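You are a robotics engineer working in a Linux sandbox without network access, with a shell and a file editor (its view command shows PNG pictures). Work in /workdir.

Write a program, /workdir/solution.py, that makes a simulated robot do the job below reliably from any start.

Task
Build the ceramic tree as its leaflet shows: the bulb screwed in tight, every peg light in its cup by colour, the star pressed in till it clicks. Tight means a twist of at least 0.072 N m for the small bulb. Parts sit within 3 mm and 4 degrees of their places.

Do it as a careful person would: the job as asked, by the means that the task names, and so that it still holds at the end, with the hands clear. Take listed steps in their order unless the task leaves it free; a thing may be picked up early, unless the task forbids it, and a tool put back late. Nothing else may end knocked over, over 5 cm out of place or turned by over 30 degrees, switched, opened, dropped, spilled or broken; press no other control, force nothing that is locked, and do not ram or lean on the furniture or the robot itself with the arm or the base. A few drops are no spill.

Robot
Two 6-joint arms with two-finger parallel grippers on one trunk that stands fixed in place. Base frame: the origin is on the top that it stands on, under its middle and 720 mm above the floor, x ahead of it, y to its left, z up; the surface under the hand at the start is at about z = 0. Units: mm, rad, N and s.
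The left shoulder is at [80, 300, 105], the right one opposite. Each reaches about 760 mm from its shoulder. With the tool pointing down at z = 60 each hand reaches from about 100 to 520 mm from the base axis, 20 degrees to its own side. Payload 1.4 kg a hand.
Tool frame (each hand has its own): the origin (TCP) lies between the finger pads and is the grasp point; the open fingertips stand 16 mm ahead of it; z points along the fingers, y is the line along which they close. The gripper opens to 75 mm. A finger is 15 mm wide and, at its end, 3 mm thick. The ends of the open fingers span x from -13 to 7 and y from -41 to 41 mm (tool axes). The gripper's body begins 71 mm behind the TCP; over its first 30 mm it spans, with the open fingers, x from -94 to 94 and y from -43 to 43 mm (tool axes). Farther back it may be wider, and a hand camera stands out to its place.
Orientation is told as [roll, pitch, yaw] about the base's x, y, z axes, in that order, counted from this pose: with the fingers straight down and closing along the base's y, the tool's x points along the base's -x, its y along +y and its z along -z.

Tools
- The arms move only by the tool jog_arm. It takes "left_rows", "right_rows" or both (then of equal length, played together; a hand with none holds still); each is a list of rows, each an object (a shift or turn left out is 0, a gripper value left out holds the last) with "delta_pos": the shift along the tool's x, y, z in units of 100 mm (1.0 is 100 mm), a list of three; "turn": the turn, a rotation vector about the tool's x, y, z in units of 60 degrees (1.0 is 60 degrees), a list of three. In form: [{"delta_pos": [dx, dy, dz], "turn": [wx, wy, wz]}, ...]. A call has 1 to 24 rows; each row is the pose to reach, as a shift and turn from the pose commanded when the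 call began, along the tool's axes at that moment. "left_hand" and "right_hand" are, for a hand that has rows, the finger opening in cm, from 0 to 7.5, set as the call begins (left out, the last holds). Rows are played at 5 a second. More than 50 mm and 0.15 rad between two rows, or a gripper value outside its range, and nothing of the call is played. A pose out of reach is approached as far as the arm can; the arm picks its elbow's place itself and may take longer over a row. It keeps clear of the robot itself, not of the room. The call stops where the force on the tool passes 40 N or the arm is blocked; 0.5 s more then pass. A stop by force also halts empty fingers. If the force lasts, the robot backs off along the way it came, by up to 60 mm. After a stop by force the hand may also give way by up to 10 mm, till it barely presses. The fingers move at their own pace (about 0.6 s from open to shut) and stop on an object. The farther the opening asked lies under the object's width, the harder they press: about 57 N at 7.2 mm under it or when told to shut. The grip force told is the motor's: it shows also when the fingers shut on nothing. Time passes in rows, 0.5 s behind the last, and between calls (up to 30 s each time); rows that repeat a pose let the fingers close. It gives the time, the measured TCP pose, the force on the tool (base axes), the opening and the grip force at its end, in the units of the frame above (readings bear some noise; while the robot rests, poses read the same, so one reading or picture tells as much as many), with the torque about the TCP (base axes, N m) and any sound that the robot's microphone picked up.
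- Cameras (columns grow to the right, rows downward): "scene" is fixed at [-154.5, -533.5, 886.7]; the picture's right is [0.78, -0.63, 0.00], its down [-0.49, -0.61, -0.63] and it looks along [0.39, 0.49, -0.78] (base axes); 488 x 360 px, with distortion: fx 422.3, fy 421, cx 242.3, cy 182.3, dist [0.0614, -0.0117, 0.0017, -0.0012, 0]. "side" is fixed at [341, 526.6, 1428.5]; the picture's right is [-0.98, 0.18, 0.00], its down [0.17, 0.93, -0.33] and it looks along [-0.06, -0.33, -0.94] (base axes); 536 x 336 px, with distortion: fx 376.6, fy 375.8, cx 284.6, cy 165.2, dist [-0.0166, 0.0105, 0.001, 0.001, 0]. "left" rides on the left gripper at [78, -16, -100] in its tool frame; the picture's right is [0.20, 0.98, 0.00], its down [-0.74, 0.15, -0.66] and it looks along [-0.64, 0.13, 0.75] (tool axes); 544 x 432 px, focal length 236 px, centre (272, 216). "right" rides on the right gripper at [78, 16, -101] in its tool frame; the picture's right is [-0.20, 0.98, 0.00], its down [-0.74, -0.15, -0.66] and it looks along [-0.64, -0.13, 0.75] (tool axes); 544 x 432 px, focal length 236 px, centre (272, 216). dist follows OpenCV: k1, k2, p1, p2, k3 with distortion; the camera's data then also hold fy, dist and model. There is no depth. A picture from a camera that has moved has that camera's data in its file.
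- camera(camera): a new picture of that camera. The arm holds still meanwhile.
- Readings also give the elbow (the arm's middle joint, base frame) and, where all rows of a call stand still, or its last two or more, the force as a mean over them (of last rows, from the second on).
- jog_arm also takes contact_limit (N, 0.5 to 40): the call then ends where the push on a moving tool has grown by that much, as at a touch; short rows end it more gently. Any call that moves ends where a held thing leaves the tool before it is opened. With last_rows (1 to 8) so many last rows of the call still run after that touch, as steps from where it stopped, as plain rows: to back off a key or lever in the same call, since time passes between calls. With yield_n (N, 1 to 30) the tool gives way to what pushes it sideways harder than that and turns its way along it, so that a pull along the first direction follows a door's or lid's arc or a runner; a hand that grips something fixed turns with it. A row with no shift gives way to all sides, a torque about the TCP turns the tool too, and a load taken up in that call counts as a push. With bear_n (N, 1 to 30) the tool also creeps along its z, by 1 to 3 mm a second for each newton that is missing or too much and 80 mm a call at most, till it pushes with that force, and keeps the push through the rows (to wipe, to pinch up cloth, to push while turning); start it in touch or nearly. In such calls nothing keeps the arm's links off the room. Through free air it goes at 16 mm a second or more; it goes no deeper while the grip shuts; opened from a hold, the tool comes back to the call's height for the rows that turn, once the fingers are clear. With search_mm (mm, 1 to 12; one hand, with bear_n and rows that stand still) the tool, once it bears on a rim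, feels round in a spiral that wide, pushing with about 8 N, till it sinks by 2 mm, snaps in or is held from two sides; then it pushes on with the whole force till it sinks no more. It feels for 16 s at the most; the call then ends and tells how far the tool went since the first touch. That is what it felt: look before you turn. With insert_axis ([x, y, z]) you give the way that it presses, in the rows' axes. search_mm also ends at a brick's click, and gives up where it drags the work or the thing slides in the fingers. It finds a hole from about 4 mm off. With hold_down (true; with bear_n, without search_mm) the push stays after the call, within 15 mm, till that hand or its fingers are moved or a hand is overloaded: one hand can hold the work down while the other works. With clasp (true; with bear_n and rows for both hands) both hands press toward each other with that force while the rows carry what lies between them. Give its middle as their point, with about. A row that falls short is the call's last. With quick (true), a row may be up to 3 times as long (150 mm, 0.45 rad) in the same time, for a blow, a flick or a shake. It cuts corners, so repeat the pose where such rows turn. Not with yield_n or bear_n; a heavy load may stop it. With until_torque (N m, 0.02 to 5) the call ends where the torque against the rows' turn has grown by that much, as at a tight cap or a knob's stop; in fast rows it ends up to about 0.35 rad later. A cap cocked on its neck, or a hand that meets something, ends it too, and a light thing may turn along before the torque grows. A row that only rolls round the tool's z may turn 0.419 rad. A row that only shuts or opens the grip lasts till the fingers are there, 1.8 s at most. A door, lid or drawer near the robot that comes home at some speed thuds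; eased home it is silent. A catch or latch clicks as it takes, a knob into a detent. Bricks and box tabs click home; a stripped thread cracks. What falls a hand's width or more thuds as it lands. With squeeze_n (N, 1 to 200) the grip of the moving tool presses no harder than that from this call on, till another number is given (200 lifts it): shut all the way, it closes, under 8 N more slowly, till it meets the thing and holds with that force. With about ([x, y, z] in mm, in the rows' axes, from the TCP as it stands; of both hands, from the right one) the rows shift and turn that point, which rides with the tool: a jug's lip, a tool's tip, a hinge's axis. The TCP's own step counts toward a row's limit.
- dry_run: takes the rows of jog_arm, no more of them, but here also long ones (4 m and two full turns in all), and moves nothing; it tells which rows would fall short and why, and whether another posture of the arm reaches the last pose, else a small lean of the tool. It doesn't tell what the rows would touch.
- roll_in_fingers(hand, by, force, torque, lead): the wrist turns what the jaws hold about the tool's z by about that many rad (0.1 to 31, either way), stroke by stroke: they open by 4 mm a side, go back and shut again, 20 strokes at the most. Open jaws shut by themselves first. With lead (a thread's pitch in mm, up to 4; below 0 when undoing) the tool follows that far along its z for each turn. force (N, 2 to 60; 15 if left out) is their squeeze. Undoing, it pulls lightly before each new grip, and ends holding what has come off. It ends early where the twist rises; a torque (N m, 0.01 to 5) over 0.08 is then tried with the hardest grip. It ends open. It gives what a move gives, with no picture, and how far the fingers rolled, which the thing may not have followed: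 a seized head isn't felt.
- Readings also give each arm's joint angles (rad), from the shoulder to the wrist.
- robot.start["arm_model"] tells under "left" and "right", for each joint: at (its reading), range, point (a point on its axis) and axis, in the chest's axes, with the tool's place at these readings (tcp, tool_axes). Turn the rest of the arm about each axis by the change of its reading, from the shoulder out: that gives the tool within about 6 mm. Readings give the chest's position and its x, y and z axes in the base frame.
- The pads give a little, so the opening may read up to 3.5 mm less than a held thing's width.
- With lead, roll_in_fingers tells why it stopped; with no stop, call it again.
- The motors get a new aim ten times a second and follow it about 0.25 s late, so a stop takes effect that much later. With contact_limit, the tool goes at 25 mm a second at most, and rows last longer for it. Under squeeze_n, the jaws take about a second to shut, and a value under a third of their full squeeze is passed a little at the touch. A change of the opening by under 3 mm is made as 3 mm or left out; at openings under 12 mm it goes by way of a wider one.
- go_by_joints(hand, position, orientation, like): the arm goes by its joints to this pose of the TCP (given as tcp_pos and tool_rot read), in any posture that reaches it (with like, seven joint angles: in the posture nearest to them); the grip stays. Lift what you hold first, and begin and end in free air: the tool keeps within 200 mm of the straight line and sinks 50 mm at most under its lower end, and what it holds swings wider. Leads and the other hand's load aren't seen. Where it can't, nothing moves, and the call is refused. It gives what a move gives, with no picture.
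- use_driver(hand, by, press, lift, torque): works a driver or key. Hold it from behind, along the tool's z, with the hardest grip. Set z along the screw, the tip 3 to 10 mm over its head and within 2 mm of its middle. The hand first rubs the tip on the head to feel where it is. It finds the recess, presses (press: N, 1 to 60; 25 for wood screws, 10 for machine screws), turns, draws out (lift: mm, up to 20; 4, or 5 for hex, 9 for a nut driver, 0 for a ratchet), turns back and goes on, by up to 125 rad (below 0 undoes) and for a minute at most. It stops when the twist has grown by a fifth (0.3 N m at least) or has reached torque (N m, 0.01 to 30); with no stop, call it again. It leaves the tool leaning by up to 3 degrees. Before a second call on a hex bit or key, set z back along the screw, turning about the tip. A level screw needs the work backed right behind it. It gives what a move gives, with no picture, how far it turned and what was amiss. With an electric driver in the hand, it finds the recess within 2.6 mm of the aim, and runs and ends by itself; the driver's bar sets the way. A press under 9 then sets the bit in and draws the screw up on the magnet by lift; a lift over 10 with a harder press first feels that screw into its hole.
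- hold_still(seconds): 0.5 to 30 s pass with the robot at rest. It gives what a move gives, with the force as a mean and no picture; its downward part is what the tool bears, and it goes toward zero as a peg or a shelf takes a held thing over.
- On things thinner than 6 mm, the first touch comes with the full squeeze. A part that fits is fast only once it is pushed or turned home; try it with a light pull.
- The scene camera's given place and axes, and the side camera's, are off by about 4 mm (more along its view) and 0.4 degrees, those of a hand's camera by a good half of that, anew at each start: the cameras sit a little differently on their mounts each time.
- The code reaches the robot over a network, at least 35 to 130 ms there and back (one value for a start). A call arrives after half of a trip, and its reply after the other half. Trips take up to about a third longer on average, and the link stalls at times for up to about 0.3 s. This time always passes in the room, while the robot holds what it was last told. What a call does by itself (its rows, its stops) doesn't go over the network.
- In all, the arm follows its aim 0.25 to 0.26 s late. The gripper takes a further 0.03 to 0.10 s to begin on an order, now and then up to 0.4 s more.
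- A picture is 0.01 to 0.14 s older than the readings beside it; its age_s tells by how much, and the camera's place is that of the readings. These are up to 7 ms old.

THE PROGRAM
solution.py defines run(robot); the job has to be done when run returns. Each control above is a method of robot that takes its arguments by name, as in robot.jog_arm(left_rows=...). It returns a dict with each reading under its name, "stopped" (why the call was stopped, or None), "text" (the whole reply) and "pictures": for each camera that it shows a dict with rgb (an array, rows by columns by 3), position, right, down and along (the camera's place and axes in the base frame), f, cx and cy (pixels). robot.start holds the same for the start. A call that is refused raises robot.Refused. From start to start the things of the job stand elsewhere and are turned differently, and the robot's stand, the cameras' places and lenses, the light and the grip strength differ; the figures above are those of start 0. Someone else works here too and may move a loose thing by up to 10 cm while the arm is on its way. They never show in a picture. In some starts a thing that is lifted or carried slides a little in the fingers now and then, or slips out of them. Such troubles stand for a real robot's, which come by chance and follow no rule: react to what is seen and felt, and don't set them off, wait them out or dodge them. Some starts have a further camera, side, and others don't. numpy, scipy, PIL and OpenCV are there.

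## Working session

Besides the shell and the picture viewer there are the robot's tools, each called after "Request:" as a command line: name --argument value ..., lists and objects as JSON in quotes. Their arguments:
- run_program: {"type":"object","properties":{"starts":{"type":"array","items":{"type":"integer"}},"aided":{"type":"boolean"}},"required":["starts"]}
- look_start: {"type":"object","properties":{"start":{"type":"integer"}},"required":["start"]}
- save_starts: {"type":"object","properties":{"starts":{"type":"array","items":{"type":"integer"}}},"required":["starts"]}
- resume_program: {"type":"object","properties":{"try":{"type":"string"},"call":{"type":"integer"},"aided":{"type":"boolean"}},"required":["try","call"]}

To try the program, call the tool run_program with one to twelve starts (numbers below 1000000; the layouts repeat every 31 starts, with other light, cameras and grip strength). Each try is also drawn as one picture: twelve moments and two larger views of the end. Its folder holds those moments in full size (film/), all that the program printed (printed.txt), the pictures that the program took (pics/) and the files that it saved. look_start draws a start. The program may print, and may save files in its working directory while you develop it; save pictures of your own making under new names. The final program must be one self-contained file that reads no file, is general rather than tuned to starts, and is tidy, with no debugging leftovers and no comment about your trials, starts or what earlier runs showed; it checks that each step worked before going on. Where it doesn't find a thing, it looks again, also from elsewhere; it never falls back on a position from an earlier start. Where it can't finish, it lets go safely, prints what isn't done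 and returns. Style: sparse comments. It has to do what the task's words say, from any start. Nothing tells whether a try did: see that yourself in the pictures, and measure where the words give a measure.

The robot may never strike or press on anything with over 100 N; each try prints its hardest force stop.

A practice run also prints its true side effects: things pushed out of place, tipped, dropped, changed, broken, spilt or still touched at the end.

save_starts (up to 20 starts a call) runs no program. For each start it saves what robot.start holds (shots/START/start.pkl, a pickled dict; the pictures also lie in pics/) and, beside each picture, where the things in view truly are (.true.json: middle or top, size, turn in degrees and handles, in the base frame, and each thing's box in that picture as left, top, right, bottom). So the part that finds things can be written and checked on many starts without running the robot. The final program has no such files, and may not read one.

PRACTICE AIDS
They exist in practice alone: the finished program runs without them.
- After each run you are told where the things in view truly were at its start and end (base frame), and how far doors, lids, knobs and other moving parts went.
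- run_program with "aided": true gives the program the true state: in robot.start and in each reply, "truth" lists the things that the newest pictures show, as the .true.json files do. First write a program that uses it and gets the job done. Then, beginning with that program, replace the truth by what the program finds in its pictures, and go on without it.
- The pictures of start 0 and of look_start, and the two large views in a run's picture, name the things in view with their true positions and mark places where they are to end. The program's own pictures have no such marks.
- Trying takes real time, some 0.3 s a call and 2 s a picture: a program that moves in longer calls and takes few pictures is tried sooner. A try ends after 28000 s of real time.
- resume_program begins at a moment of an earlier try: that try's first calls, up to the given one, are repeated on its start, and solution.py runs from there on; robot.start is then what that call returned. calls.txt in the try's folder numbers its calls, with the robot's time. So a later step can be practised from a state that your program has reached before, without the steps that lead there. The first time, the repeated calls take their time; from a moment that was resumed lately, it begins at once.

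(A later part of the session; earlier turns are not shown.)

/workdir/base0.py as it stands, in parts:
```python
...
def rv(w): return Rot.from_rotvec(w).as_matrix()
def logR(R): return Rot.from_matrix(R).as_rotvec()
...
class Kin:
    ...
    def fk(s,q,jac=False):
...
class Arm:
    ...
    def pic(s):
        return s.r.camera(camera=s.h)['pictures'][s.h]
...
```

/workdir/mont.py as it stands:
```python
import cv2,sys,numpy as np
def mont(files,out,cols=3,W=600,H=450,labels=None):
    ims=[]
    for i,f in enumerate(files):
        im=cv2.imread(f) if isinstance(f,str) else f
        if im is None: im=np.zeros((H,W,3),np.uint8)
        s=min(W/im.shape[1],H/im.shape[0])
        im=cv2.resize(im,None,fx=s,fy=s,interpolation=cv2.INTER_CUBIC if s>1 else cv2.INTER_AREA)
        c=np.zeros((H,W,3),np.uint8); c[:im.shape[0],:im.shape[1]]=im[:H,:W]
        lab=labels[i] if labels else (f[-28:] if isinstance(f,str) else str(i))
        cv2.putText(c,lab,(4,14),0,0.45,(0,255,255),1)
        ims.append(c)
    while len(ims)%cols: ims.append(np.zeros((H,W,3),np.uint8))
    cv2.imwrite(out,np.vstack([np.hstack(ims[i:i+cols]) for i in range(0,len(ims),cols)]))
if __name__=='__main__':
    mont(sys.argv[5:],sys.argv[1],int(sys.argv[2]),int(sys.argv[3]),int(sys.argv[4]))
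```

Request:
run_program --starts '[0,26,5]' --aided true

```text
start 0: the program ran to its end; ended at 339 s after 220 calls; force stops 0; side effects: none; picture: runs/006_start0/film.png
truly, at the start (base frame, mm): large tree tier middle [409.0, 387.0, 43.0], turned -96.0 degrees; red peg light middle [240.0, 503.0, 6.0], turned 170.0 degrees; yellow peg light middle [321.0, -270.0, 27.0], turned -5.0 degrees; red peg light middle [270.0, 295.0, 29.0], turned -90.0 degrees; yellow peg light middle [275.0, -375.0, 29.0], turned -90.0 degrees; red peg light middle [308.0, 171.0, 27.0], turned 123.0 degrees; yellow peg light middle [332.0, -480.0, 27.0], turned 79.0 degrees; medium tree tier middle [431.0, -263.0, 41.0], turned 169.0 degrees; blue peg light middle [270.0, 375.0, 29.0], turned -90.0 degrees; blue peg light middle [216.0, 258.0, 27.0], turned 78.0 degrees; blue peg light middle [275.0, -335.0, 29.0], turned -90.0 degrees; small tree tier middle [464.0, 106.0, 43.0], turned 131.0 degrees; orange peg light middle [270.0, 335.0, 29.0], turned -90.0 degrees; orange peg light middle [314.0, -320.0, 27.0], turned -72.0 degrees; orange peg light middle [275.0, -415.0, 29.0], turned -90.0 degrees; small bulb middle [393.0, -416.0, 21.0], turned 31.0 degrees
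truly, at the end (base frame, mm): large tree tier middle [409.0, 387.0, 43.0], turned -96.0 degrees; red peg light middle [240.0, 503.0, 6.0], turned 170.0 degrees; yellow peg light middle [321.0, -270.0, 27.0], turned -5.0 degrees; red peg light middle [270.0, 295.0, 29.0], turned -90.0 degrees; yellow peg light middle [275.0, -375.0, 29.0], turned -90.0 degrees; red peg light middle [308.0, 171.0, 27.0], turned 123.0 degrees; yellow peg light middle [332.0, -480.0, 27.0], turned 79.0 degrees; medium tree tier middle [426.0, -314.0, 41.0], turned 169.0 degrees; blue peg light middle [270.0, 375.0, 29.0], turned -90.0 degrees; blue peg light middle [257.0, -204.0, 27.0], turned 100.0 degrees; blue peg light middle [216.0, 258.0, 27.0], turned 78.0 degrees; blue peg light middle [275.0, -335.0, 29.0], turned -90.0 degrees; small tree tier middle [464.0, 106.0, 43.0], turned 131.0 degrees; orange peg light middle [270.0, 335.0, 29.0], turned -90.0 degrees; orange peg light middle [314.0, -320.0, 27.0], turned -72.0 degrees; orange peg light middle [275.0, -415.0, 29.0], turned -90.0 degrees

start 26: the program ran to its end; ended at 338 s after 220 calls; force stops 0; side effects: none; picture: runs/006_start26/film.png
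truly, at the start (base frame, mm): large tree tier middle [384.0, 405.0, 43.0], turned 162.0 degrees; red peg light middle [239.0, 444.0, 27.0], turned -93.0 degrees; yellow peg light middle [197.0, -237.0, 27.0], turned -22.0 degrees; red peg light middle [257.0, 306.0, 16.0], turned -89.0 degrees; yellow peg light middle [243.0, -356.0, 27.0], turned 64.0 degrees; yellow peg light middle [308.0, -501.0, 17.0], turned -37.0 degrees; medium tree tier middle [396.0, -277.0, 41.0], turned 173.0 degrees; blue peg light middle [220.0, 375.0, 29.0], turned -90.0 degrees; blue peg light middle [225.0, -215.0, 29.0], turned -90.0 degrees; blue peg light middle [268.0, -325.0, 16.0], turned 100.0 degrees; small tree tier middle [370.0, 53.0, 43.0], turned 84.0 degrees; orange peg light middle [220.0, 335.0, 29.0], turned -90.0 degrees; orange peg light middle [264.0, -293.0, 16.0], turned 87.0 degrees; orange peg light middle [255.0, -418.0, 27.0], turned 45.0 degrees; small bulb middle [352.0, -392.0, 21.0], turned -91.0 degrees; yellow star middle [385.0, -410.0, 43.0], turned -90.0 degrees
truly, at the end (base frame, mm): large tree tier middle [384.0, 405.0, 43.0], turned 162.0 degrees; red peg light middle [239.0, 444.0, 27.0], turned -93.0 degrees; yellow peg light middle [197.0, -237.0, 27.0], turned -22.0 degrees; red peg light middle [257.0, 306.0, 16.0], turned -89.0 degrees; yellow peg light middle [243.0, -356.0, 27.0], turned 64.0 degrees; red peg light middle [257.0, 161.0, 27.0], turned 37.0 degrees; yellow peg light middle [308.0, -501.0, 17.0], turned -37.0 degrees; medium tree tier middle [396.0, -277.0, 41.0], turned 173.0 degrees; blue peg light middle [220.0, 375.0, 29.0], turned -90.0 degrees; blue peg light middle [225.0, -215.0, 29.0], turned -90.0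 degrees; blue peg light middle [181.0, 234.0, 27.0], turned -12.0 degrees; blue peg light middle [268.0, -325.0, 16.0], turned 100.0 degrees; small tree tier middle [370.0, 53.0, 43.0], turned 84.0 degrees; orange peg light middle [220.0, 335.0, 29.0], turned -90.0 degrees; orange peg light middle [264.0, -293.0, 16.0], turned 87.0 degrees; orange peg light middle [255.0, -418.0, 27.0], turned 45.0 degrees

start 5: the program ran to its end; ended at 337 s after 220 calls; force stops 0; side effects: none; picture: runs/006_start5/film.png
truly, at the start (base frame, mm): large tree tier middle [446.0, 421.0, 43.0], turned -1.0 degrees; red peg light middle [255.0, 504.0, 6.0], turned -159.0 degrees; yellow peg light middle [269.0, -254.0, 29.0], turned -89.0 degrees; red peg light middle [270.0, 295.0, 29.0], turned -90.0 degrees; yellow peg light middle [271.0, -374.0, 29.0], turned -89.0 degrees; red peg light middle [235.0, 176.0, 27.0], turned -83.0 degrees; yellow peg light middle [307.0, -471.0, 27.0], turned 157.0 degrees; medium tree tier middle [413.0, -220.0, 41.0], turned -98.0 degrees; blue peg light middle [294.0, 374.0, 27.0], turned -74.0 degrees; blue peg light middle [203.0, -200.0, 6.0], turned -40.0 degrees; blue peg light middle [307.0, -320.0, 16.0], turned 101.0 degrees; small tree tier middle [464.0, -3.0, 40.0], turned 95.0 degrees; orange peg light middle [270.0, 335.0, 29.0], turned -90.0 degrees; orange peg light middle [296.0, -285.0, 27.0], turned -141.0 degrees; orange peg light middle [313.0, -393.0, 27.0], turned -21.0 degrees; small bulb middle [351.0, -408.0, 37.0], turned -89.0 degrees
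truly, at the end (base frame, mm): large tree tier middle [446.0, 421.0, 43.0], turned -1.0 degrees; red peg light middle [255.0, 504.0, 6.0], turned -159.0 degrees; yellow peg light middle [269.0, -254.0, 29.0], turned -89.0 degrees; red peg light middle [270.0, 295.0, 29.0], turned -90.0 degrees; yellow peg light middle [271.0, -374.0, 29.0], turned -89.0 degrees; red peg light middle [235.0, 176.0, 27.0], turned -83.0 degrees; yellow peg light middle [307.0, -471.0, 27.0], turned 157.0 degrees; medium tree tier middle [413.0, -220.0, 41.0], turned -98.0 degrees; blue peg light middle [294.0, 374.0, 27.0], turned -74.0 degrees; blue peg light middle [203.0, -200.0, 6.0], turned -40.0 degrees; blue peg light middle [228.0, 244.0, 27.0], turned -48.0 degrees; blue peg light middle [307.0, -320.0, 16.0], turned 101.0 degrees; small tree tier middle [464.0, -3.0, 40.0], turned 95.0 degrees; orange peg light middle [270.0, 335.0, 29.0], turned -90.0 degrees; orange peg light middle [296.0, -285.0, 27.0], turned -141.0 degrees; orange peg light middle [313.0, -393.0, 27.0], turned -21.0 degrees
```

```bash
ls /workdir/runs
```

```text
003_start0
004_start0
005_start0
006_start0
006_start26
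006_start5
```

```bash
cd /workdir; cat > crop.py <<'E'
import pickle,cv2,numpy as np,sys
from mont import mont
def proj(pic,X):
    R=np.array([pic['right'],pic['down'],pic['along']]).T; c=(np.asarray(X,float)-pic['position'])@R
    return np.stack([pic['cx']+pic['f']*c[...,0]/c[...,2],pic['cy']+pic['f']*c[...,1]/c[...,2]],-1),c[...,2]
def crops(run,X,size,n,out=300):
    L=pickle.load(open(run+'/log.pkl','rb'))['log'];r=[]
    for i,l in enumerate(L):
        (u,v),z=proj(l['pic'],X)
        s=size*236/z/2
        if z>0 and s*.7<u<544-s*.7 and s*.7<v<190: r.append((z,i,u,v,s))
    o=[]
    for z,i,u,v,s in sorted(r)[:n]:
        k=out/2/s
        o.append(cv2.warpAffine(L[i]['pic']['rgb'][...,::-1],np.array([[-k,0,out/2+k*u],[0,-k,out/2+k*v]]),(out,out),flags=cv2.INTER_CUBIC))
    return o
if __name__=='__main__':
    ims=crops('runs/006_start0',[295,87,40],170,4,400)+crops('runs/006_start26',[266,-310,16],80,4,400)+crops('runs/006_start26',[352,-392,21],90,2,400)+crops('runs/006_start0',[435,-410,50],90,2,400)
    mont(ims,'v/a.png',4,400,400)
E
python3 crop.py
```

```text
(no output)
```

View /workdir/v/a.png

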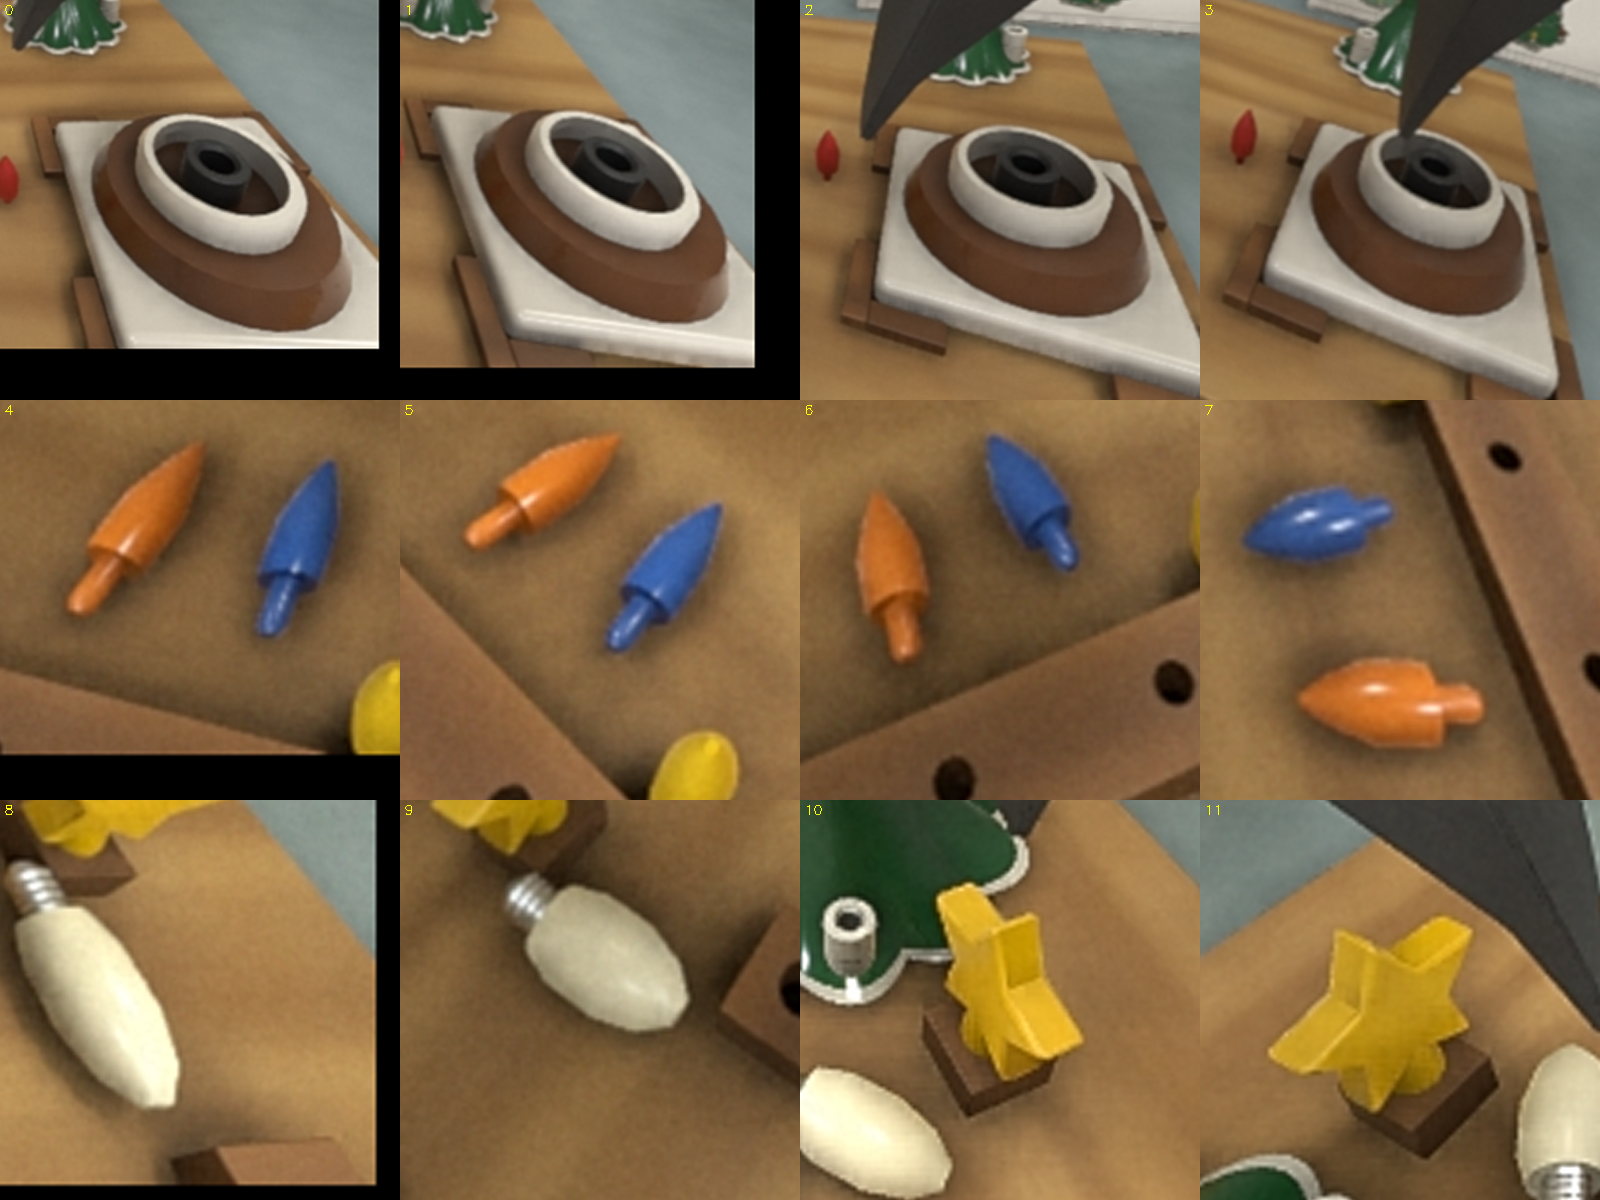

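```bash
cd /workdir; cat > cal.py <<'E'
import pickle,cv2,numpy as np,sys,json
from base0 import *
def camR(pic): return Rot.from_matrix(np.array([pic['right'],pic['down'],pic['along']]).T).as_matrix()
F,CX,CY=236.2,271.5,215.5
def proj(p,R,X):
    c=(X-p)@R; z=np.maximum(c[...,2],1)
    return np.stack([CX+F*c[...,0]/z,CY+F*c[...,1]/z],-1),c
def line(a,b,out,step=6):
    a,b=np.array(a,float),np.array(b,float);n=max(2,int(np.linalg.norm(b-a)/step));u=(np.arange(n)+.5)/n
    X=a+u[:,None]*(b-a); return X,np.tile((b-a)/np.linalg.norm(b-a),(n,1)),np.tile(np.array(out,float),(n,1))
def circ(c,r,n):
    a=np.arange(n)*2*np.pi/n;o=np.stack([np.cos(a),np.sin(a),0*a],1)
    return np.array(c)+r*o,np.stack([-o[:,1],o[:,0],0*a],1),o
def gripmask(pics):
    g=np.array([cv2.GaussianBlur(p['rgb'],(0,0),1).astype(float) for p in pics])
    m=(np.percentile(g.max(-1),85,axis=0)<125)&(np.percentile(g.max(-1)-g.min(-1),80,axis=0)<18); m[:150]=0
    return cv2.dilate(m.astype('u1'),np.ones((11,11)))>0
def search(img,mask,p,R,X,T,O,w,rad,thr=4):
    uv,c=proj(p,R,X); t=proj(p,R,X+.1*T)[0]-uv; t/=np.linalg.norm(t,axis=1)[:,None]+1e-9
    n=np.stack([t[:,1],-t[:,0]],1); n*=np.sign(((proj(p,R,X+.1*O)[0]-uv)*n).sum(1))[:,None]
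    s=np.arange(-rad-1,rad+1.01,.5); P=uv[:,None]+s[None,:,None]*n[:,None]
    ok=(c[:,2]>30)&(uv[:,0]>3)&(uv[:,0]<540)&(uv[:,1]>3)&(uv[:,1]<428)
    ui=np.clip(uv,0,[543,431]).astype(int); ok&=~mask[ui[:,1],ui[:,0]]
    pr=0
    for k in(-1,0,1): pr=pr+cv2.remap(img,(P+k*t[:,None]).astype('f4'),None,cv2.INTER_CUBIC,borderMode=cv2.BORDER_REPLICATE)/3
    f=(pr*np.array(w)[...,None,:]).sum(-1); g=(f[:,:-4]+f[:,1:-3]-f[:,3:-1]-f[:,4:])/3; ss=s[2:-2]
    i=g.argmax(1); ok&=(i>0)&(i<g.shape[1]-1); i=np.clip(i,1,g.shape[1]-2); r=np.arange(len(i))
    a,b,cc=g[r,i-1],g[r,i],g[r,i+1]; ok&=b>thr
    d=ss[i]+.25*(a-cc)/np.minimum(a-2*b+cc,-1e-6)
    return ok,uv+d[:,None]*n,n
def jac(p,R,X,n):
    uv,c=proj(p,R,X); z=c[:,2]
    g=np.stack([n[:,0]/z,n[:,1]/z,-(n[:,0]*c[:,0]+n[:,1]*c[:,1])/z**2],1)*F@R.T
    return uv,g
def boardedges(o,yaw,hx,hy,p,top=10):
    Rz=rv([0,0,yaw]);out=[]
    for d,h,l in(((1,0),hx,hy),((-1,0),hx,hy),((0,1),hy,hx),((0,-1),hy,hx)):
        d=Rz@np.r_[d,0.];t=np.cross([0,0,1],d);m=np.r_[o,0]+d*h
        z=0 if (p-m)@d>0 else top
        out.append(line(m-t*(l-6)+[0,0,z],m+t*(l-6)+[0,0,z],d))
    return [np.vstack(a) for a in zip(*out)]
def fit(img,mask,p,R,prims,sched,p0=None,R0_=None,sp=10,sr=.07):
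    p0=p.copy() if p0 is None else p0;Ra=R.copy() if R0_ is None else R0_
    for rad,use in sched:
        D=[]
        for name,(X,T,O),w,mr in prims(p):
            if use and name not in use: continue
            ok,m,n=search(img,mask,p,R,X,T,O,w,min(rad,mr)); D.append((X[ok],m[ok],n[ok],np.array([name]*ok.sum(),dtype='U12'),O[ok]))
        X,m,n,nm,O=[np.concatenate(a) for a in zip(*D)]
        for it in range(6):
            uv,g=jac(p,R,X,n); r=((uv-m)*n).sum(1); J=-np.hstack([g,np.cross(X-p,g)])
            sc=max(.35,rad/2/1.6**it/2); w=1/(1+(r/sc)**2)**2/.5**2
            Pi=np.diag([sp**-2]*3+[sr**-2]*3); H=J.T@(J*w[:,None])+Pi
            d=-np.linalg.solve(H,J.T@(w*r)+Pi@np.r_[p-p0,logR(R@Ra.T)]); p=p+d[:3];R=rv(d[3:])@R
    return p,R,H,(X,m,n,nm,r,O,g)
def draw(rgb,p,R,X,sc=2,m=None):
    im=cv2.resize(rgb[...,::-1],None,fx=sc,fy=sc,interpolation=cv2.INTER_CUBIC)
    uv,c=proj(p,R,X)
    for u in uv[(c[:,2]>20)&(np.abs(uv).max(1)<900)]: cv2.circle(im,tuple(int(a) for a in ((u+.5)*sc-.5)*16),12,(255,0,255),-1,cv2.LINE_AA,4)
    return im
LAY={0:((355,245,0),(375,-340,0)),26:((305,245,0),(325,-340,0)),5:((355,245,0),None)}
def mkprims(h,st):
    o=np.array(LAY[st][h=='right'],float)
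    def prims(p):
        if h=='left':
            P=[('board',boardedges(o[:2],0,155,225,p),(1,0,-1),99)]
            P+=[('hole',circ([o[0]-85,o[1]-30+40*k,21],2.9,10),(-.4,-.3,-.2),3) for k in range(6) if k not in (2,3,4)]
            P+=[('ring',circ([o[0]-60,o[1]-158,56],25.5,40),(-.3,-.3,-.3),3)]
        else:
            P=[('board',boardedges(o[:2],0,150,150,p),(1,0,-1),99)]
            P+=[('hole',circ([o[0]-100,o[1]+125-40*k,21],2.9,10),(-.4,-.3,-.2),3) for k in range(7) if k not in ((3,4,5) if st==0 else (0,))]
            P+=[('bhole',circ([o[0]-20,o[1]-70,22],6,16),(-.4,-.3,-.2),4)]
        return P
    return prims
if __name__=='__main__':
  from mont import mont
  res={};ims=[]
  for st in(0,26,5):
    D=pickle.load(open(f'runs/006_start{st}/log.pkl','rb'))
    for h in('left','right'):
        if LAY[st][h=='right'] is None: continue
        L=[l for l in D['log'] if l['h']==h]; mask=gripmask([l['pic'] for l in L]); prims=mkprims(h,st)
        for i,l in enumerate(L):
            img=l['pic']['rgb'].astype('f4'); p,R=l['pic']['position'],camR(l['pic'])
            p,R,H,dat=fit(img,mask,p,R,prims,[(30,['board']),(12,['board']),(5,['board']),(3,None),(2,None)])
            l.update(tp=p,tR=R,H=H,dat=dat)
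            if st==0 and i<3: ims.append(draw(l['pic']['rgb'],p,R,np.vstack([a[1][0] for a in prims(p)]))[:560])
        res[st,h]=L
        print(st,h,[(int((np.abs(l['dat'][4])<.7).sum()),round(float(np.sqrt(np.linalg.inv(l['H']).diagonal()[:3].sum())),1)) for l in L[:14]])
        print(np.array([np.r_[l['R'].T@(l['tp']-l['pic']['position']),np.degrees(l['R'].T@logR(l['tR']@camR(l['pic']).T))] for l in L[:5]]).round(1))
  pickle.dump(res,open('calres.pkl','wb'))
  mont(ims,'v/a.png',2,900,464)
E
python3 cal.py
```

```text
0 left [(147, 0.5), (164, 0.5), (157, 1.1), (81, 1.6), (129, 0.9), (96, 1.0), (70, 1.3), (63, 1.6), (88, 0.6), (107, 0.6), (193, 0.5), (115, 0.5), (114, 0.5), (95, 0.4)]
[[ 0.4 -0.7  5.4  1.  -1.5 -0.2]
 [ 0.   0.6  3.7  1.2 -1.3  0.2]
 [-0.3  4.4 -0.3 -0.8  0.4  0.4]
 [-1.1 -0.3 -0.9  1.2  0.7 -0.2]
 [ 3.   1.7  0.9  1.1 -0.1  0.2]]
0 right [(136, 0.6), (167, 0.9), (124, 1.5), (140, 1.1), (86, 3.6), (102, 1.2), (149, 0.6), (92, 0.8), (185, 0.8), (143, 0.6), (130, 0.8), (166, 0.9), (142, 0.8), (142, 0.6)]
[[ 3.9  4.6 -4.3  0.4  1.1  2.6]
 [ 4.2  3.1  0.5  1.4 -0.5  2.4]
 [ 3.7  3.9  1.4  1.5 -0.1  2.7]
 [ 3.   4.3 -1.2  1.3 -0.2  2.7]
 [ 2.4  3.4 -4.2  1.3  0.7  2.4]]
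26 left [(63, 1.2), (62, 1.5), (107, 2.1), (68, 9.2), (119, 1.0), (90, 1.1), (50, 1.7), (27, 13.5), (59, 9.9), (78, 1.3), (105, 0.7), (67, 2.2), (82, 1.2), (48, 8.0)]
[[ -1.3  -8.2   7.2   2.1   0.4  -1.6]
 [ 14.6  -7.2  14.9   0.5  -1.6   0.1]
 [ -3.1 -38.   -3.   -5.4   1.9  -0.8]
 [ -0.3   0.1   2.4   0.6   2.2  -1.2]
 [  3.4  -3.4  -1.6   0.3   2.4  -0.6]]
26 right [(48, 1.3), (177, 0.8), (156, 1.1), (156, 0.8), (73, 13.4), (89, 1.1), (157, 0.6), (75, 1.1), (207, 0.7), (152, 0.5), (130, 0.8), (181, 0.8), (54, 7.8), (146, 0.4)]
[[-16.6  -6.1   2.6   0.4   4.9  -0.5]
 [  4.9   8.2   5.4   4.2   1.1   0.9]
 [  8.3  12.1   5.5   3.9   2.    1.8]
 [  1.4   7.8  -0.8   3.8   2.    0.2]
 [ -0.6   0.2  -0.3   3.2   3.3  -0.3]]
5 left [(137, 1.1), (157, 0.5), (106, 1.7), (78, 3.4), (119, 1.1), (100, 1.3), (64, 1.4), (48, 2.4), (66, 1.8), (115, 0.7), (184, 0.5), (90, 1.1), (107, 0.7), (81, 0.5)]
[[  2.9 -14.8   0.4  -1.5   0.   -2.9]
 [  1.1  -7.3  -3.9  -0.6   0.6  -2.4]
 [  9.2 -13.4   2.1   0.3  -2.   -3. ]
 [  4.6   0.3  -3.2  -0.2  -1.   -2.4]
 [ -1.1  -9.8  -3.6  -1.6   0.4  -3.1]]
```

View /workdir/v/a.png

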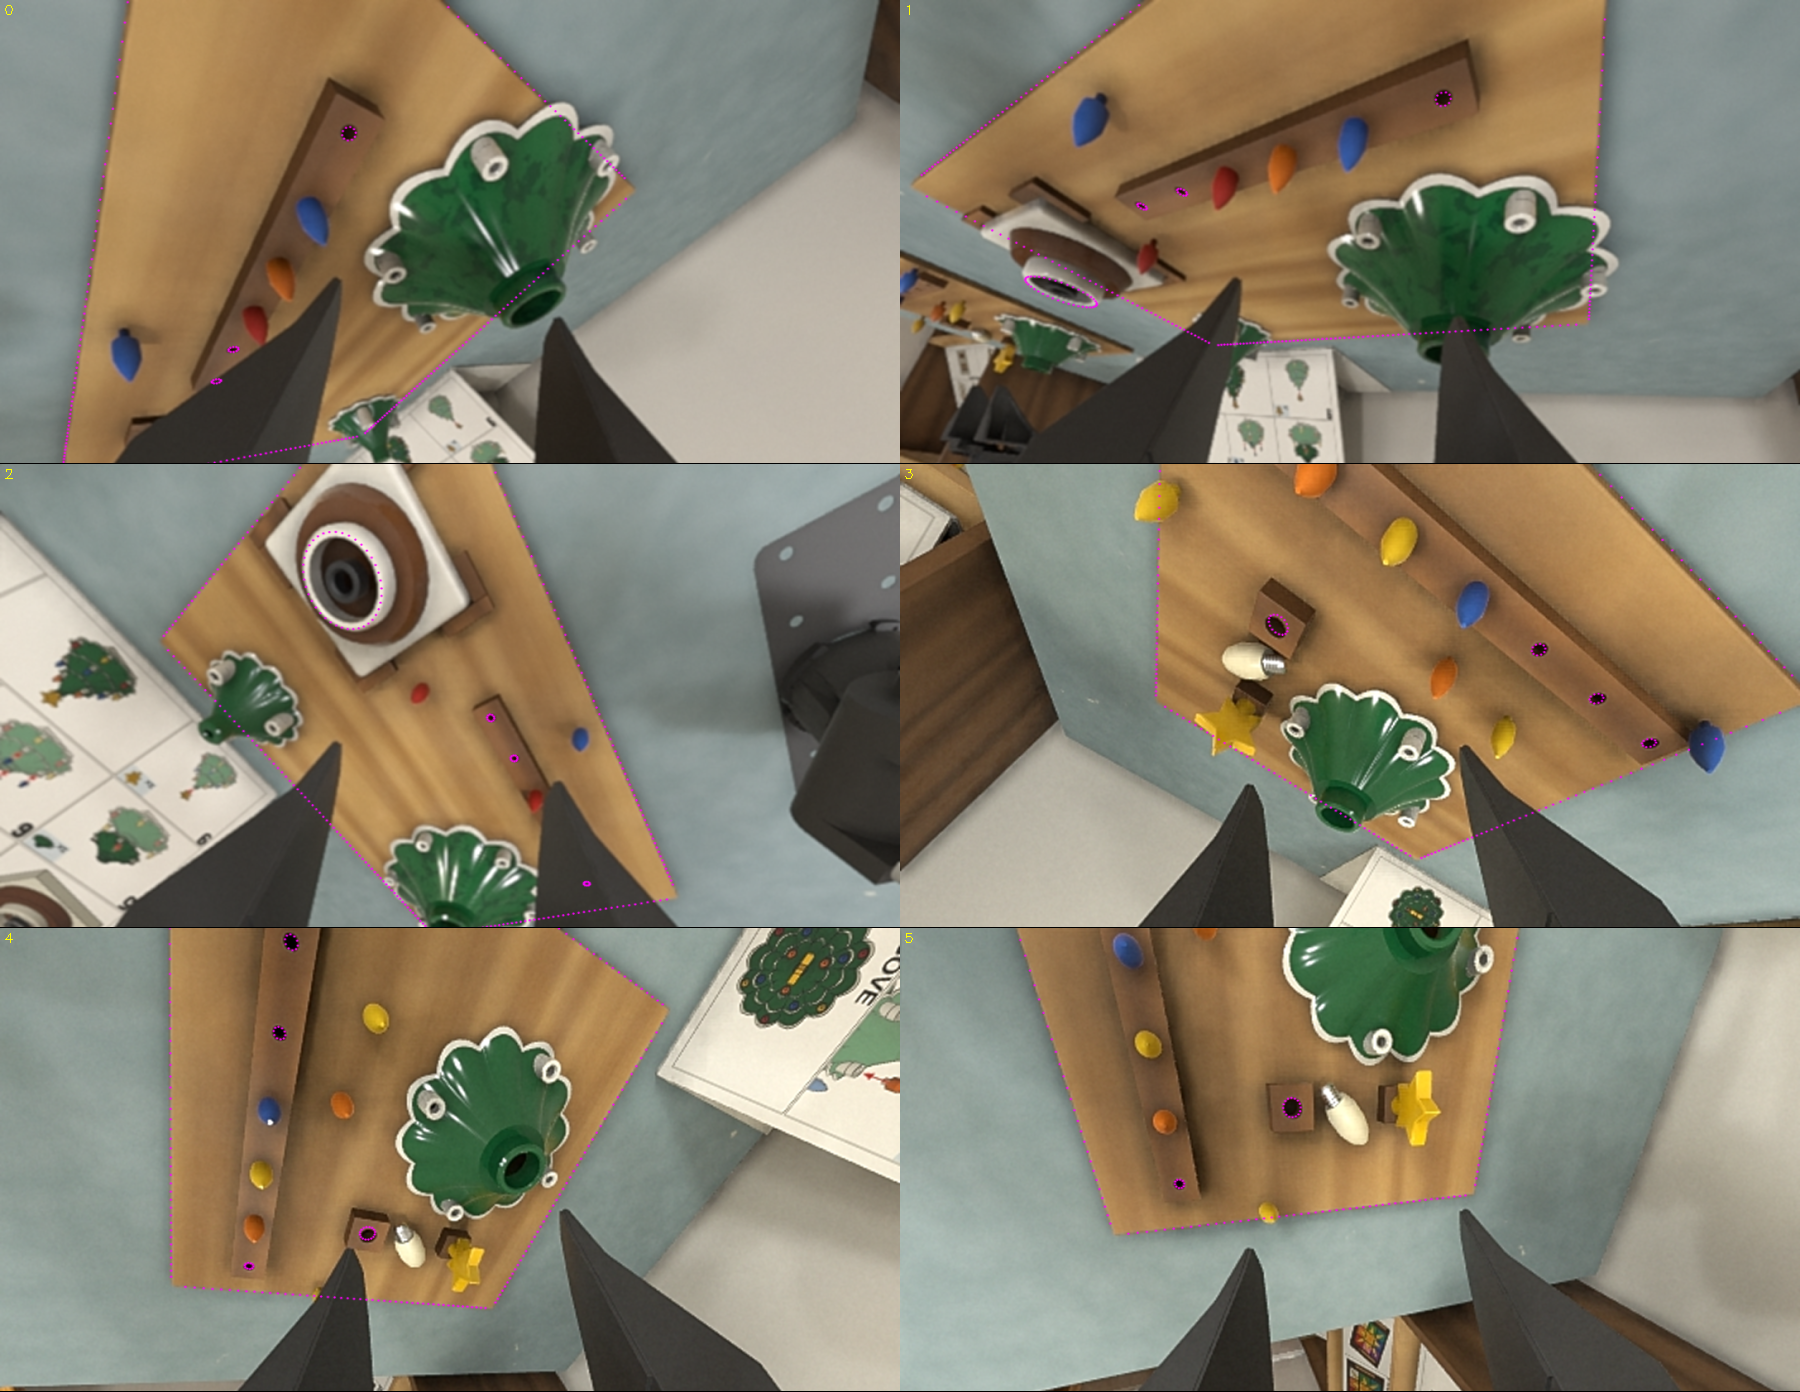

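```bash
cd /workdir; cat > cal2.py <<'E'
from cal import *
res=pickle.load(open('calres.pkl','rb'))
def skew(v): return np.array([[0,-v[2],v[1]],[v[2],0,-v[0]],[-v[1],v[0],0]])
def gravity(K,q):
    p,R,J=K.fk(q,True); A=J[3:].T
    # points on axes
    Rr=np.eye(3);t=np.zeros(3);P=[]
    for j in range(6):
        P.append(Rr@K.P[j]+t); r=rv(K.A[j]*(q[j]-K.q0[j])); t=t+Rr@(K.P[j]-r@K.P[j]); Rr=Rr@r
    ms=[(1,(P[1]+P[2])/2,1.4),(2,(P[2]+P[3])/2,0.98),(3,(P[3]+P[4])/2,0.46),(4,P[5],0.4),(5,p-R[:,2]*95+R[:,0]*10,0.8)]
    tau=np.zeros(6)
    for l,c,m in ms:
        for j in range(l+1): tau[j]+=A[j]@np.cross((c-P[j])/1e3,[0,0,-9.81*m])
    return tau
def design(K,l):
    p,R,J=K.fk(l['q'],True); c=l['pic']['position']
    Jc=J.copy(); Jc[:3]+=np.cross(J[3:].T,c-p).T
    M=np.zeros((6,6));M[:3,:3]=l['R'];M[3:,3:]=l['R']
    e=np.r_[l['tp']-c,logR(l['tR']@camR(l['pic']).T)]
    return e,Jc,M
if __name__=='__main__':
 for (st,h),L in res.items():
    K=Kin(pickle.load(open(f'runs/006_start{st}/log.pkl','rb'))['start'],h)
    print('=====',st,h)
    for mode in (0,1,2,3):
        rows=[]
        for l in L:
            e,Jc,M=design(K,l); tau=gravity(K,l['q']); d=np.clip((l['qc']-l['q'])/0.01,-1,1)
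            A=[Jc,M]; sg=[.03]*6+[2]*3+[.005]*3
            if mode>=1: A.append(Jc*tau); sg+=[1e-6,.01,.01,.05,.05,.05]
            if mode==2: A.append(Jc*d); sg+=[.02]*6
            if mode==3: A.append(Jc*np.tanh(tau/0.1)); sg+=[.02]*6
            C=np.linalg.inv(l['H'])*2+np.diag([.3**2]*3+[.001**2]*3)
            rows.append((np.hstack(A),e,np.linalg.inv(C),Jc,tau))
        w=np.ones(len(rows))
        for it in range(12):
            H=np.diag(np.array(sg)**-2.);b=0
            for (A,e,W,_,_),ww in zip(rows,w): H=H+ww*A.T@W@A;b=b+ww*A.T@W@e
            x=np.linalg.solve(H,b); r=np.array([e-A@x for A,e,*_ in rows]); chi=np.array([a@W@a for a,(_,_,W,*_) in zip(r,rows)])
            w=1/(1+chi/max(12,np.median(chi)))
        good=[i for i,l in enumerate(L) if np.linalg.inv(l['H']).diagonal()[:3].sum()<1.5]
        rq=np.array([np.linalg.solve(rows[i][3],r[i]) for i in good])
        print(mode,'chi',np.median(chi).round(1),'pos',np.median(np.abs(r[good,:3]),0).round(2),'deg',np.degrees(np.median(np.abs(r[good,3:]),0)).round(2),'jt',(np.median(np.abs(rq),0)*1e3).round(1))
        print('   off',(x[:6]*1e3).round(0),'mount',x[6:9].round(1),(x[9:12]*1e3).round(0),'c',(x[12:18]*1e3).round(1),'b',(x[18:]*1e3).round(1))
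E
python3 cal2.py
```

```text
===== 0 left
0 chi 54.9 pos [0.72 0.82 1.18] deg [0.28 0.12 0.15] jt [4.  4.7 5.2 2.6 6.1 4.3]
   off [ -8.   4. -15.  32. -17. -16.] mount [0.2 0.9 4.8] [-2. -8. -0.] c [] b []
1 chi 46.8 pos [0.59 0.85 0.89] deg [0.18 0.12 0.11] jt [2.4 4.9 4.9 2.6 4.5 4. ]
   off [ -8.   9. -16.  29. -16. -16.] mount [-0.1  1.   3.7] [ -2. -11.  -0.] c [  0.   -1.    1.   -3.6 -11.3  12. ] b []
2 chi 30.1 pos [0.85 0.89 0.72] deg [0.19 0.12 0.05] jt [2.4 5.3 5.3 2.5 3.7 3.4]
   off [ -8.  10. -12.  25. -16. -16.] mount [0.3 0.9 2.6] [-2. -9. -0.] c [ 0.  -1.   0.8 -4.3 -5.5 14.8] b [-3.3 -0.   0.1 -0.8  2.9 -1.1]
3 chi 45.1 pos [0.61 0.63 0.84] deg [0.21 0.12 0.11] jt [2.4 6.  4.3 2.8 4.2 3.5]
   off [ -8.   3. -13.  27. -17. -17.] mount [-0.1  0.9  3.5] [ -3. -11.  -0.] c [ 0.  -1.3  1.6 -8.2 -2.2 40.9] b [ 0.   6.6 -5.7  2.9 -2.9 -4.6]
===== 0 right
0 chi 16.0 pos [0.69 0.52 0.32] deg [0.14 0.13 0.12] jt [2.7 3.4 3.2 2.2 2.2 3.6]
   off [12. -0.  0.  9. 31. 52.] mount [ 3.2 -1.9 -1.4] [-6. -3.  4.] c [] b []
1 chi 14.3 pos [0.63 0.57 0.35] deg [0.14 0.1  0.12] jt [2.5 3.4 3.6 2.8 2.6 2.8]
   off [ 13.  -2. -11.  14.  31.  52.] mount [ 3.7 -1.9  0.2] [-5. -2.  4.] c [0.  0.3 0.8 5.8 5.2 7.8] b []
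2 chi 8.8 pos [0.53 0.45 0.32] deg [0.14 0.12 0.05] jt [2.2 3.5 3.5 2.4 2.8 2.5]
   off [13. -1. -5. 11. 30. 52.] mount [ 3.8 -2.  -0.7] [-5. -2.  4.] c [0.  0.2 0.2 4.9 3.8 1. ] b [-3.9  0.2  0.4 -0.4 -1.3 -1.2]
3 chi 13.5 pos [0.64 0.55 0.33] deg [0.12 0.1  0.13] jt [2.5 3.4 3.5 2.5 2.4 2.6]
   off [13. -1. -8. 14. 31. 52.] mount [ 3.7 -1.8  0.3] [-5. -2.  4.] c [ 0.   0.3  0.9  4.7  9.5 11.7] b [ 0.  -0.7 -3.6  0.4 -1.7 -0.6]
===== 26 left
0 chi 183.2 pos [1.35 1.9  1.62] deg [0.57 0.31 0.13] jt [6.  8.8 8.7 7.1 9.4 6.2]
   off [  6.  14. -41.  64.  20.  15.] mount [-0.4 -2.9 10.8] [-4. -2.  3.] c [] b []
1 chi 119.4 pos [1.19 1.38 1.01] deg [0.35 0.25 0.16] jt [7.3 9.8 5.1 4.6 8.  8.6]
   off [  7.  24. -76.  59.  21.  15.] mount [-1.1 -3.   8.6] [-5. -5.  2.] c [  0.   -2.    7.7  -9.4 -22.2  -9.4] b []
2 chi 127.8 pos [1.72 1.21 0.81] deg [0.33 0.34 0.19] jt [ 8.7  9.9  6.   3.7  6.4 11.3]
   off [  7.  24. -70.  48.  20.  15.] mount [-0.7 -3.   6.4] [-5.  2.  2.] c [ 0.  -2.2  8.  -7.7  8.1 -9.3] b [-0.5 -0.7 -0.6 -1.  10.4  0.3]
3 chi 124.5 pos [1.22 1.59 1.22] deg [0.49 0.25 0.04] jt [8.3 8.7 5.1 5.5 6.9 7.2]
   off [  7.  21. -49.  55.  20.  15.] mount [-1.4 -3.   8. ] [-6. -5.  2.] c [  0.   -2.6   7.7 -16.6  -9.3  52.9] b [  0.    3.9 -22.    3.8  -4.2  -9.6]
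===== 26 right
0 chi 156.6 pos [2.44 1.67 2.12] deg [0.28 0.22 0.11] jt [ 7.7  8.8 14.1  7.8  7.4  8.1]
   off [ 28.  32. -64.  88.  46.  34.] mount [ 2.   1.3 12.4] [5. 1. 0.] c [] b []
1 chi 114.3 pos [1.7  1.74 1.27] deg [0.37 0.32 0.14] jt [ 7.4  8.7 10.2  8.4  5.8  7. ]
   off [  32.   52. -127.   90.   48.   37.] mount [ 2.5  0.6 11.7] [ 4. -4.  1.] c [  0.   -3.9  11.5 -12.6 -11.2   4.9] b []
2 chi 99.3 pos [1.27 1.67 1.27] deg [0.3  0.29 0.09] jt [7.6 8.1 9.6 8.2 5.2 7.8]
   off [  34.   54. -114.   85.   49.   38.] mount [2.2 0.4 9.9] [ 3. -6.  1.] c [  0.   -3.7  10.1 -15.6 -17.7  -1.7] b [-5.3  0.7  1.9 -1.1 -1.7 -1.2]
3 chi 117.8 pos [1.62 1.76 1.32] deg [0.37 0.3  0.14] jt [ 7.4  8.8 10.4  8.   5.6  7.2]
   off [ 32.  37. -88.  91.  48.  37.] mount [ 2.6  0.5 12. ] [ 4. -4.  1.] c [ 0.  -3.9 11.2 -6.4 -8.4  4.2] b [  0.   16.2 -39.1  -2.6  -0.8   0.2]
===== 5 left
0 chi 29.5 pos [0.87 1.43 0.91] deg [0.22 0.15 0.15] jt [8.1 4.4 3.5 2.9 6.  8.4]
   off [  5. -13.  21. -20.  24.  54.] mount [-0.7 -1.1 -5. ] [-1. -8. -1.] c [] b []
1 chi 22.0 pos [0.82 1.42 0.59] deg [0.18 0.15 0.17] jt [7.6 4.4 2.8 3.1 5.2 9.2]
   off [  5. -15.  54. -23.  25.  55.] mount [-1.  -1.  -5.6] [-0. -9. -1.] c [ 0.   0.5 -5.4  4.9 -7.7 18.6] b []
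2 chi 22.3 pos [0.92 1.38 0.7 ] deg [0.21 0.18 0.09] jt [ 8.5  4.1  3.3  2.7  5.3 10.5]
   off [  5. -15.  53. -25.  25.  55.] mount [-1.3 -1.  -6.3] [-0. -9. -1.] c [ 0.   0.6 -4.7  2.1 -9.1 15.4] b [-1.8  0.3  0.  -1.1 -0.4 -2.1]
3 chi 21.1 pos [0.65 1.48 0.59] deg [0.18 0.15 0.17] jt [7.8 4.  3.1 3.7 5.4 9.3]
   off [  5. -22.  40. -23.  24.  55.] mount [-1.1 -1.  -5.6] [-1. -9. -1.] c [ 0.   0.4 -6.   2.3 -6.4  3.6] b [ 0.   7.3 17.6  2.  -0.4  2.4]
```

```bash
cd /workdir; cat > cal3.py <<'E'
from cal import *
import cal
res=pickle.load(open('calres.pkl','rb'))
names=['f','aspect','cx','cy','k1','k2']
for (st,h),L in res.items():
    x=np.zeros(6+8)
    P=[[l['tp'].copy(),l['tR'].copy()] for l in L]
    for it in range(10):
        H=np.diag([1e2,1e2,1e-2,1e-2,1e1,1e1]+[1]*8);b=H@x;st_=[];allr=[]
        for l,(p,R) in zip(L,P):
            X,m,n,nm,r,O,g=l['dat']
            Z=np.array([0,0,1.])
            G=[(nm=='board')[:,None]*O,(nm=='hole')[:,None]*O,(nm=='hole')[:,None]*Z,(nm=='ring')[:,None]*O,(nm=='ring')[:,None]*Z,(nm=='bhole')[:,None]*O,(nm=='bhole')[:,None]*Z,((nm=='board')&(X[:,2]<1))[:,None]*Z]
            X=X+sum(a*k for a,k in zip(G,x[6:]))
            uv,g=jac(p,R,X,n); xy=(uv-[CX,CY])/F; r2=(xy**2).sum(1,keepdims=True)
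            B=[xy*F,xy*F*[0,1],np.ones_like(xy)*[1,0],np.ones_like(xy)*[0,1],xy*F*r2,xy*F*r2**2]
            r=((uv+sum(a*k for a,k in zip(B,x))-m)*n).sum(1)
            Ji=np.stack([(a*n).sum(1) for a in B]+[(a*g).sum(1) for a in G],1); J=-np.hstack([g,np.cross(X-p,g)])
            w=1/(1+(r/.5)**2)**2*4
            Hpp=J.T@(J*w[:,None])+np.diag([1e-3]*3+[10]*3);Hpi=J.T@(Ji*w[:,None]);bp=J.T@(w*r)
            H=H+Ji.T@(Ji*w[:,None])-Hpi.T@np.linalg.solve(Hpp,Hpi); b=b+Ji.T@(w*r)-Hpi.T@np.linalg.solve(Hpp,bp)
            st_.append((Hpp,Hpi,bp));allr.append(r)
        d=-np.linalg.solve(H,b);x+=d
        for pp,(Hpp,Hpi,bp) in zip(P,st_):
            e=-np.linalg.solve(Hpp,bp+Hpi@d);pp[0]=pp[0]+e[:3];pp[1]=rv(e[3:])@pp[1]
        if it==0: r0=np.median(np.abs(np.concatenate(allr)))
    print(st,h,round(r0,3),np.median(np.abs(np.concatenate(allr))).round(3),x[:6].round(4),x[6:].round(2))
    print('     sd',np.sqrt(np.linalg.inv(H).diagonal())[:6].round(4))
E
python3 cal3.py
```

```text
0 left 0.095 0.084 [-0.001  0.001 -0.095 -0.282 -0.002  0.001] [-0.27  0.15  0.49 -1.61  0.09  0.    0.    2.24]
     sd [0.001 0.001 0.138 0.487 0.002 0.001]
0 right 0.069 0.06 [-0.004  0.001 -0.007 -0.658  0.001 -0.001] [-0.19  0.36  0.71  0.    0.    0.1   3.39  2.83]
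     sd [0.002 0.002 0.121 0.773 0.002 0.001]
26 left 0.071 0.07 [-0.    -0.002 -0.641  0.194  0.002  0.   ] [-0.22  0.17  0.48 -0.07  0.34  0.    0.    0.34]
     sd [0.003 0.003 0.321 1.161 0.003 0.001]
26 right 0.1 0.085 [-0.002 -0.001  0.128  0.194  0.001 -0.001] [-0.17  0.22  0.69  0.    0.    0.12  3.12  2.51]
     sd [0.002 0.002 0.109 0.87  0.002 0.001]
5 left 0.083 0.075 [-0.    -0.    -0.177  0.365 -0.     0.   ] [-0.26  0.29  0.43 -0.39  1.    0.    0.    2.18]
     sd [0.002 0.002 0.179 0.64  0.002 0.001]
```

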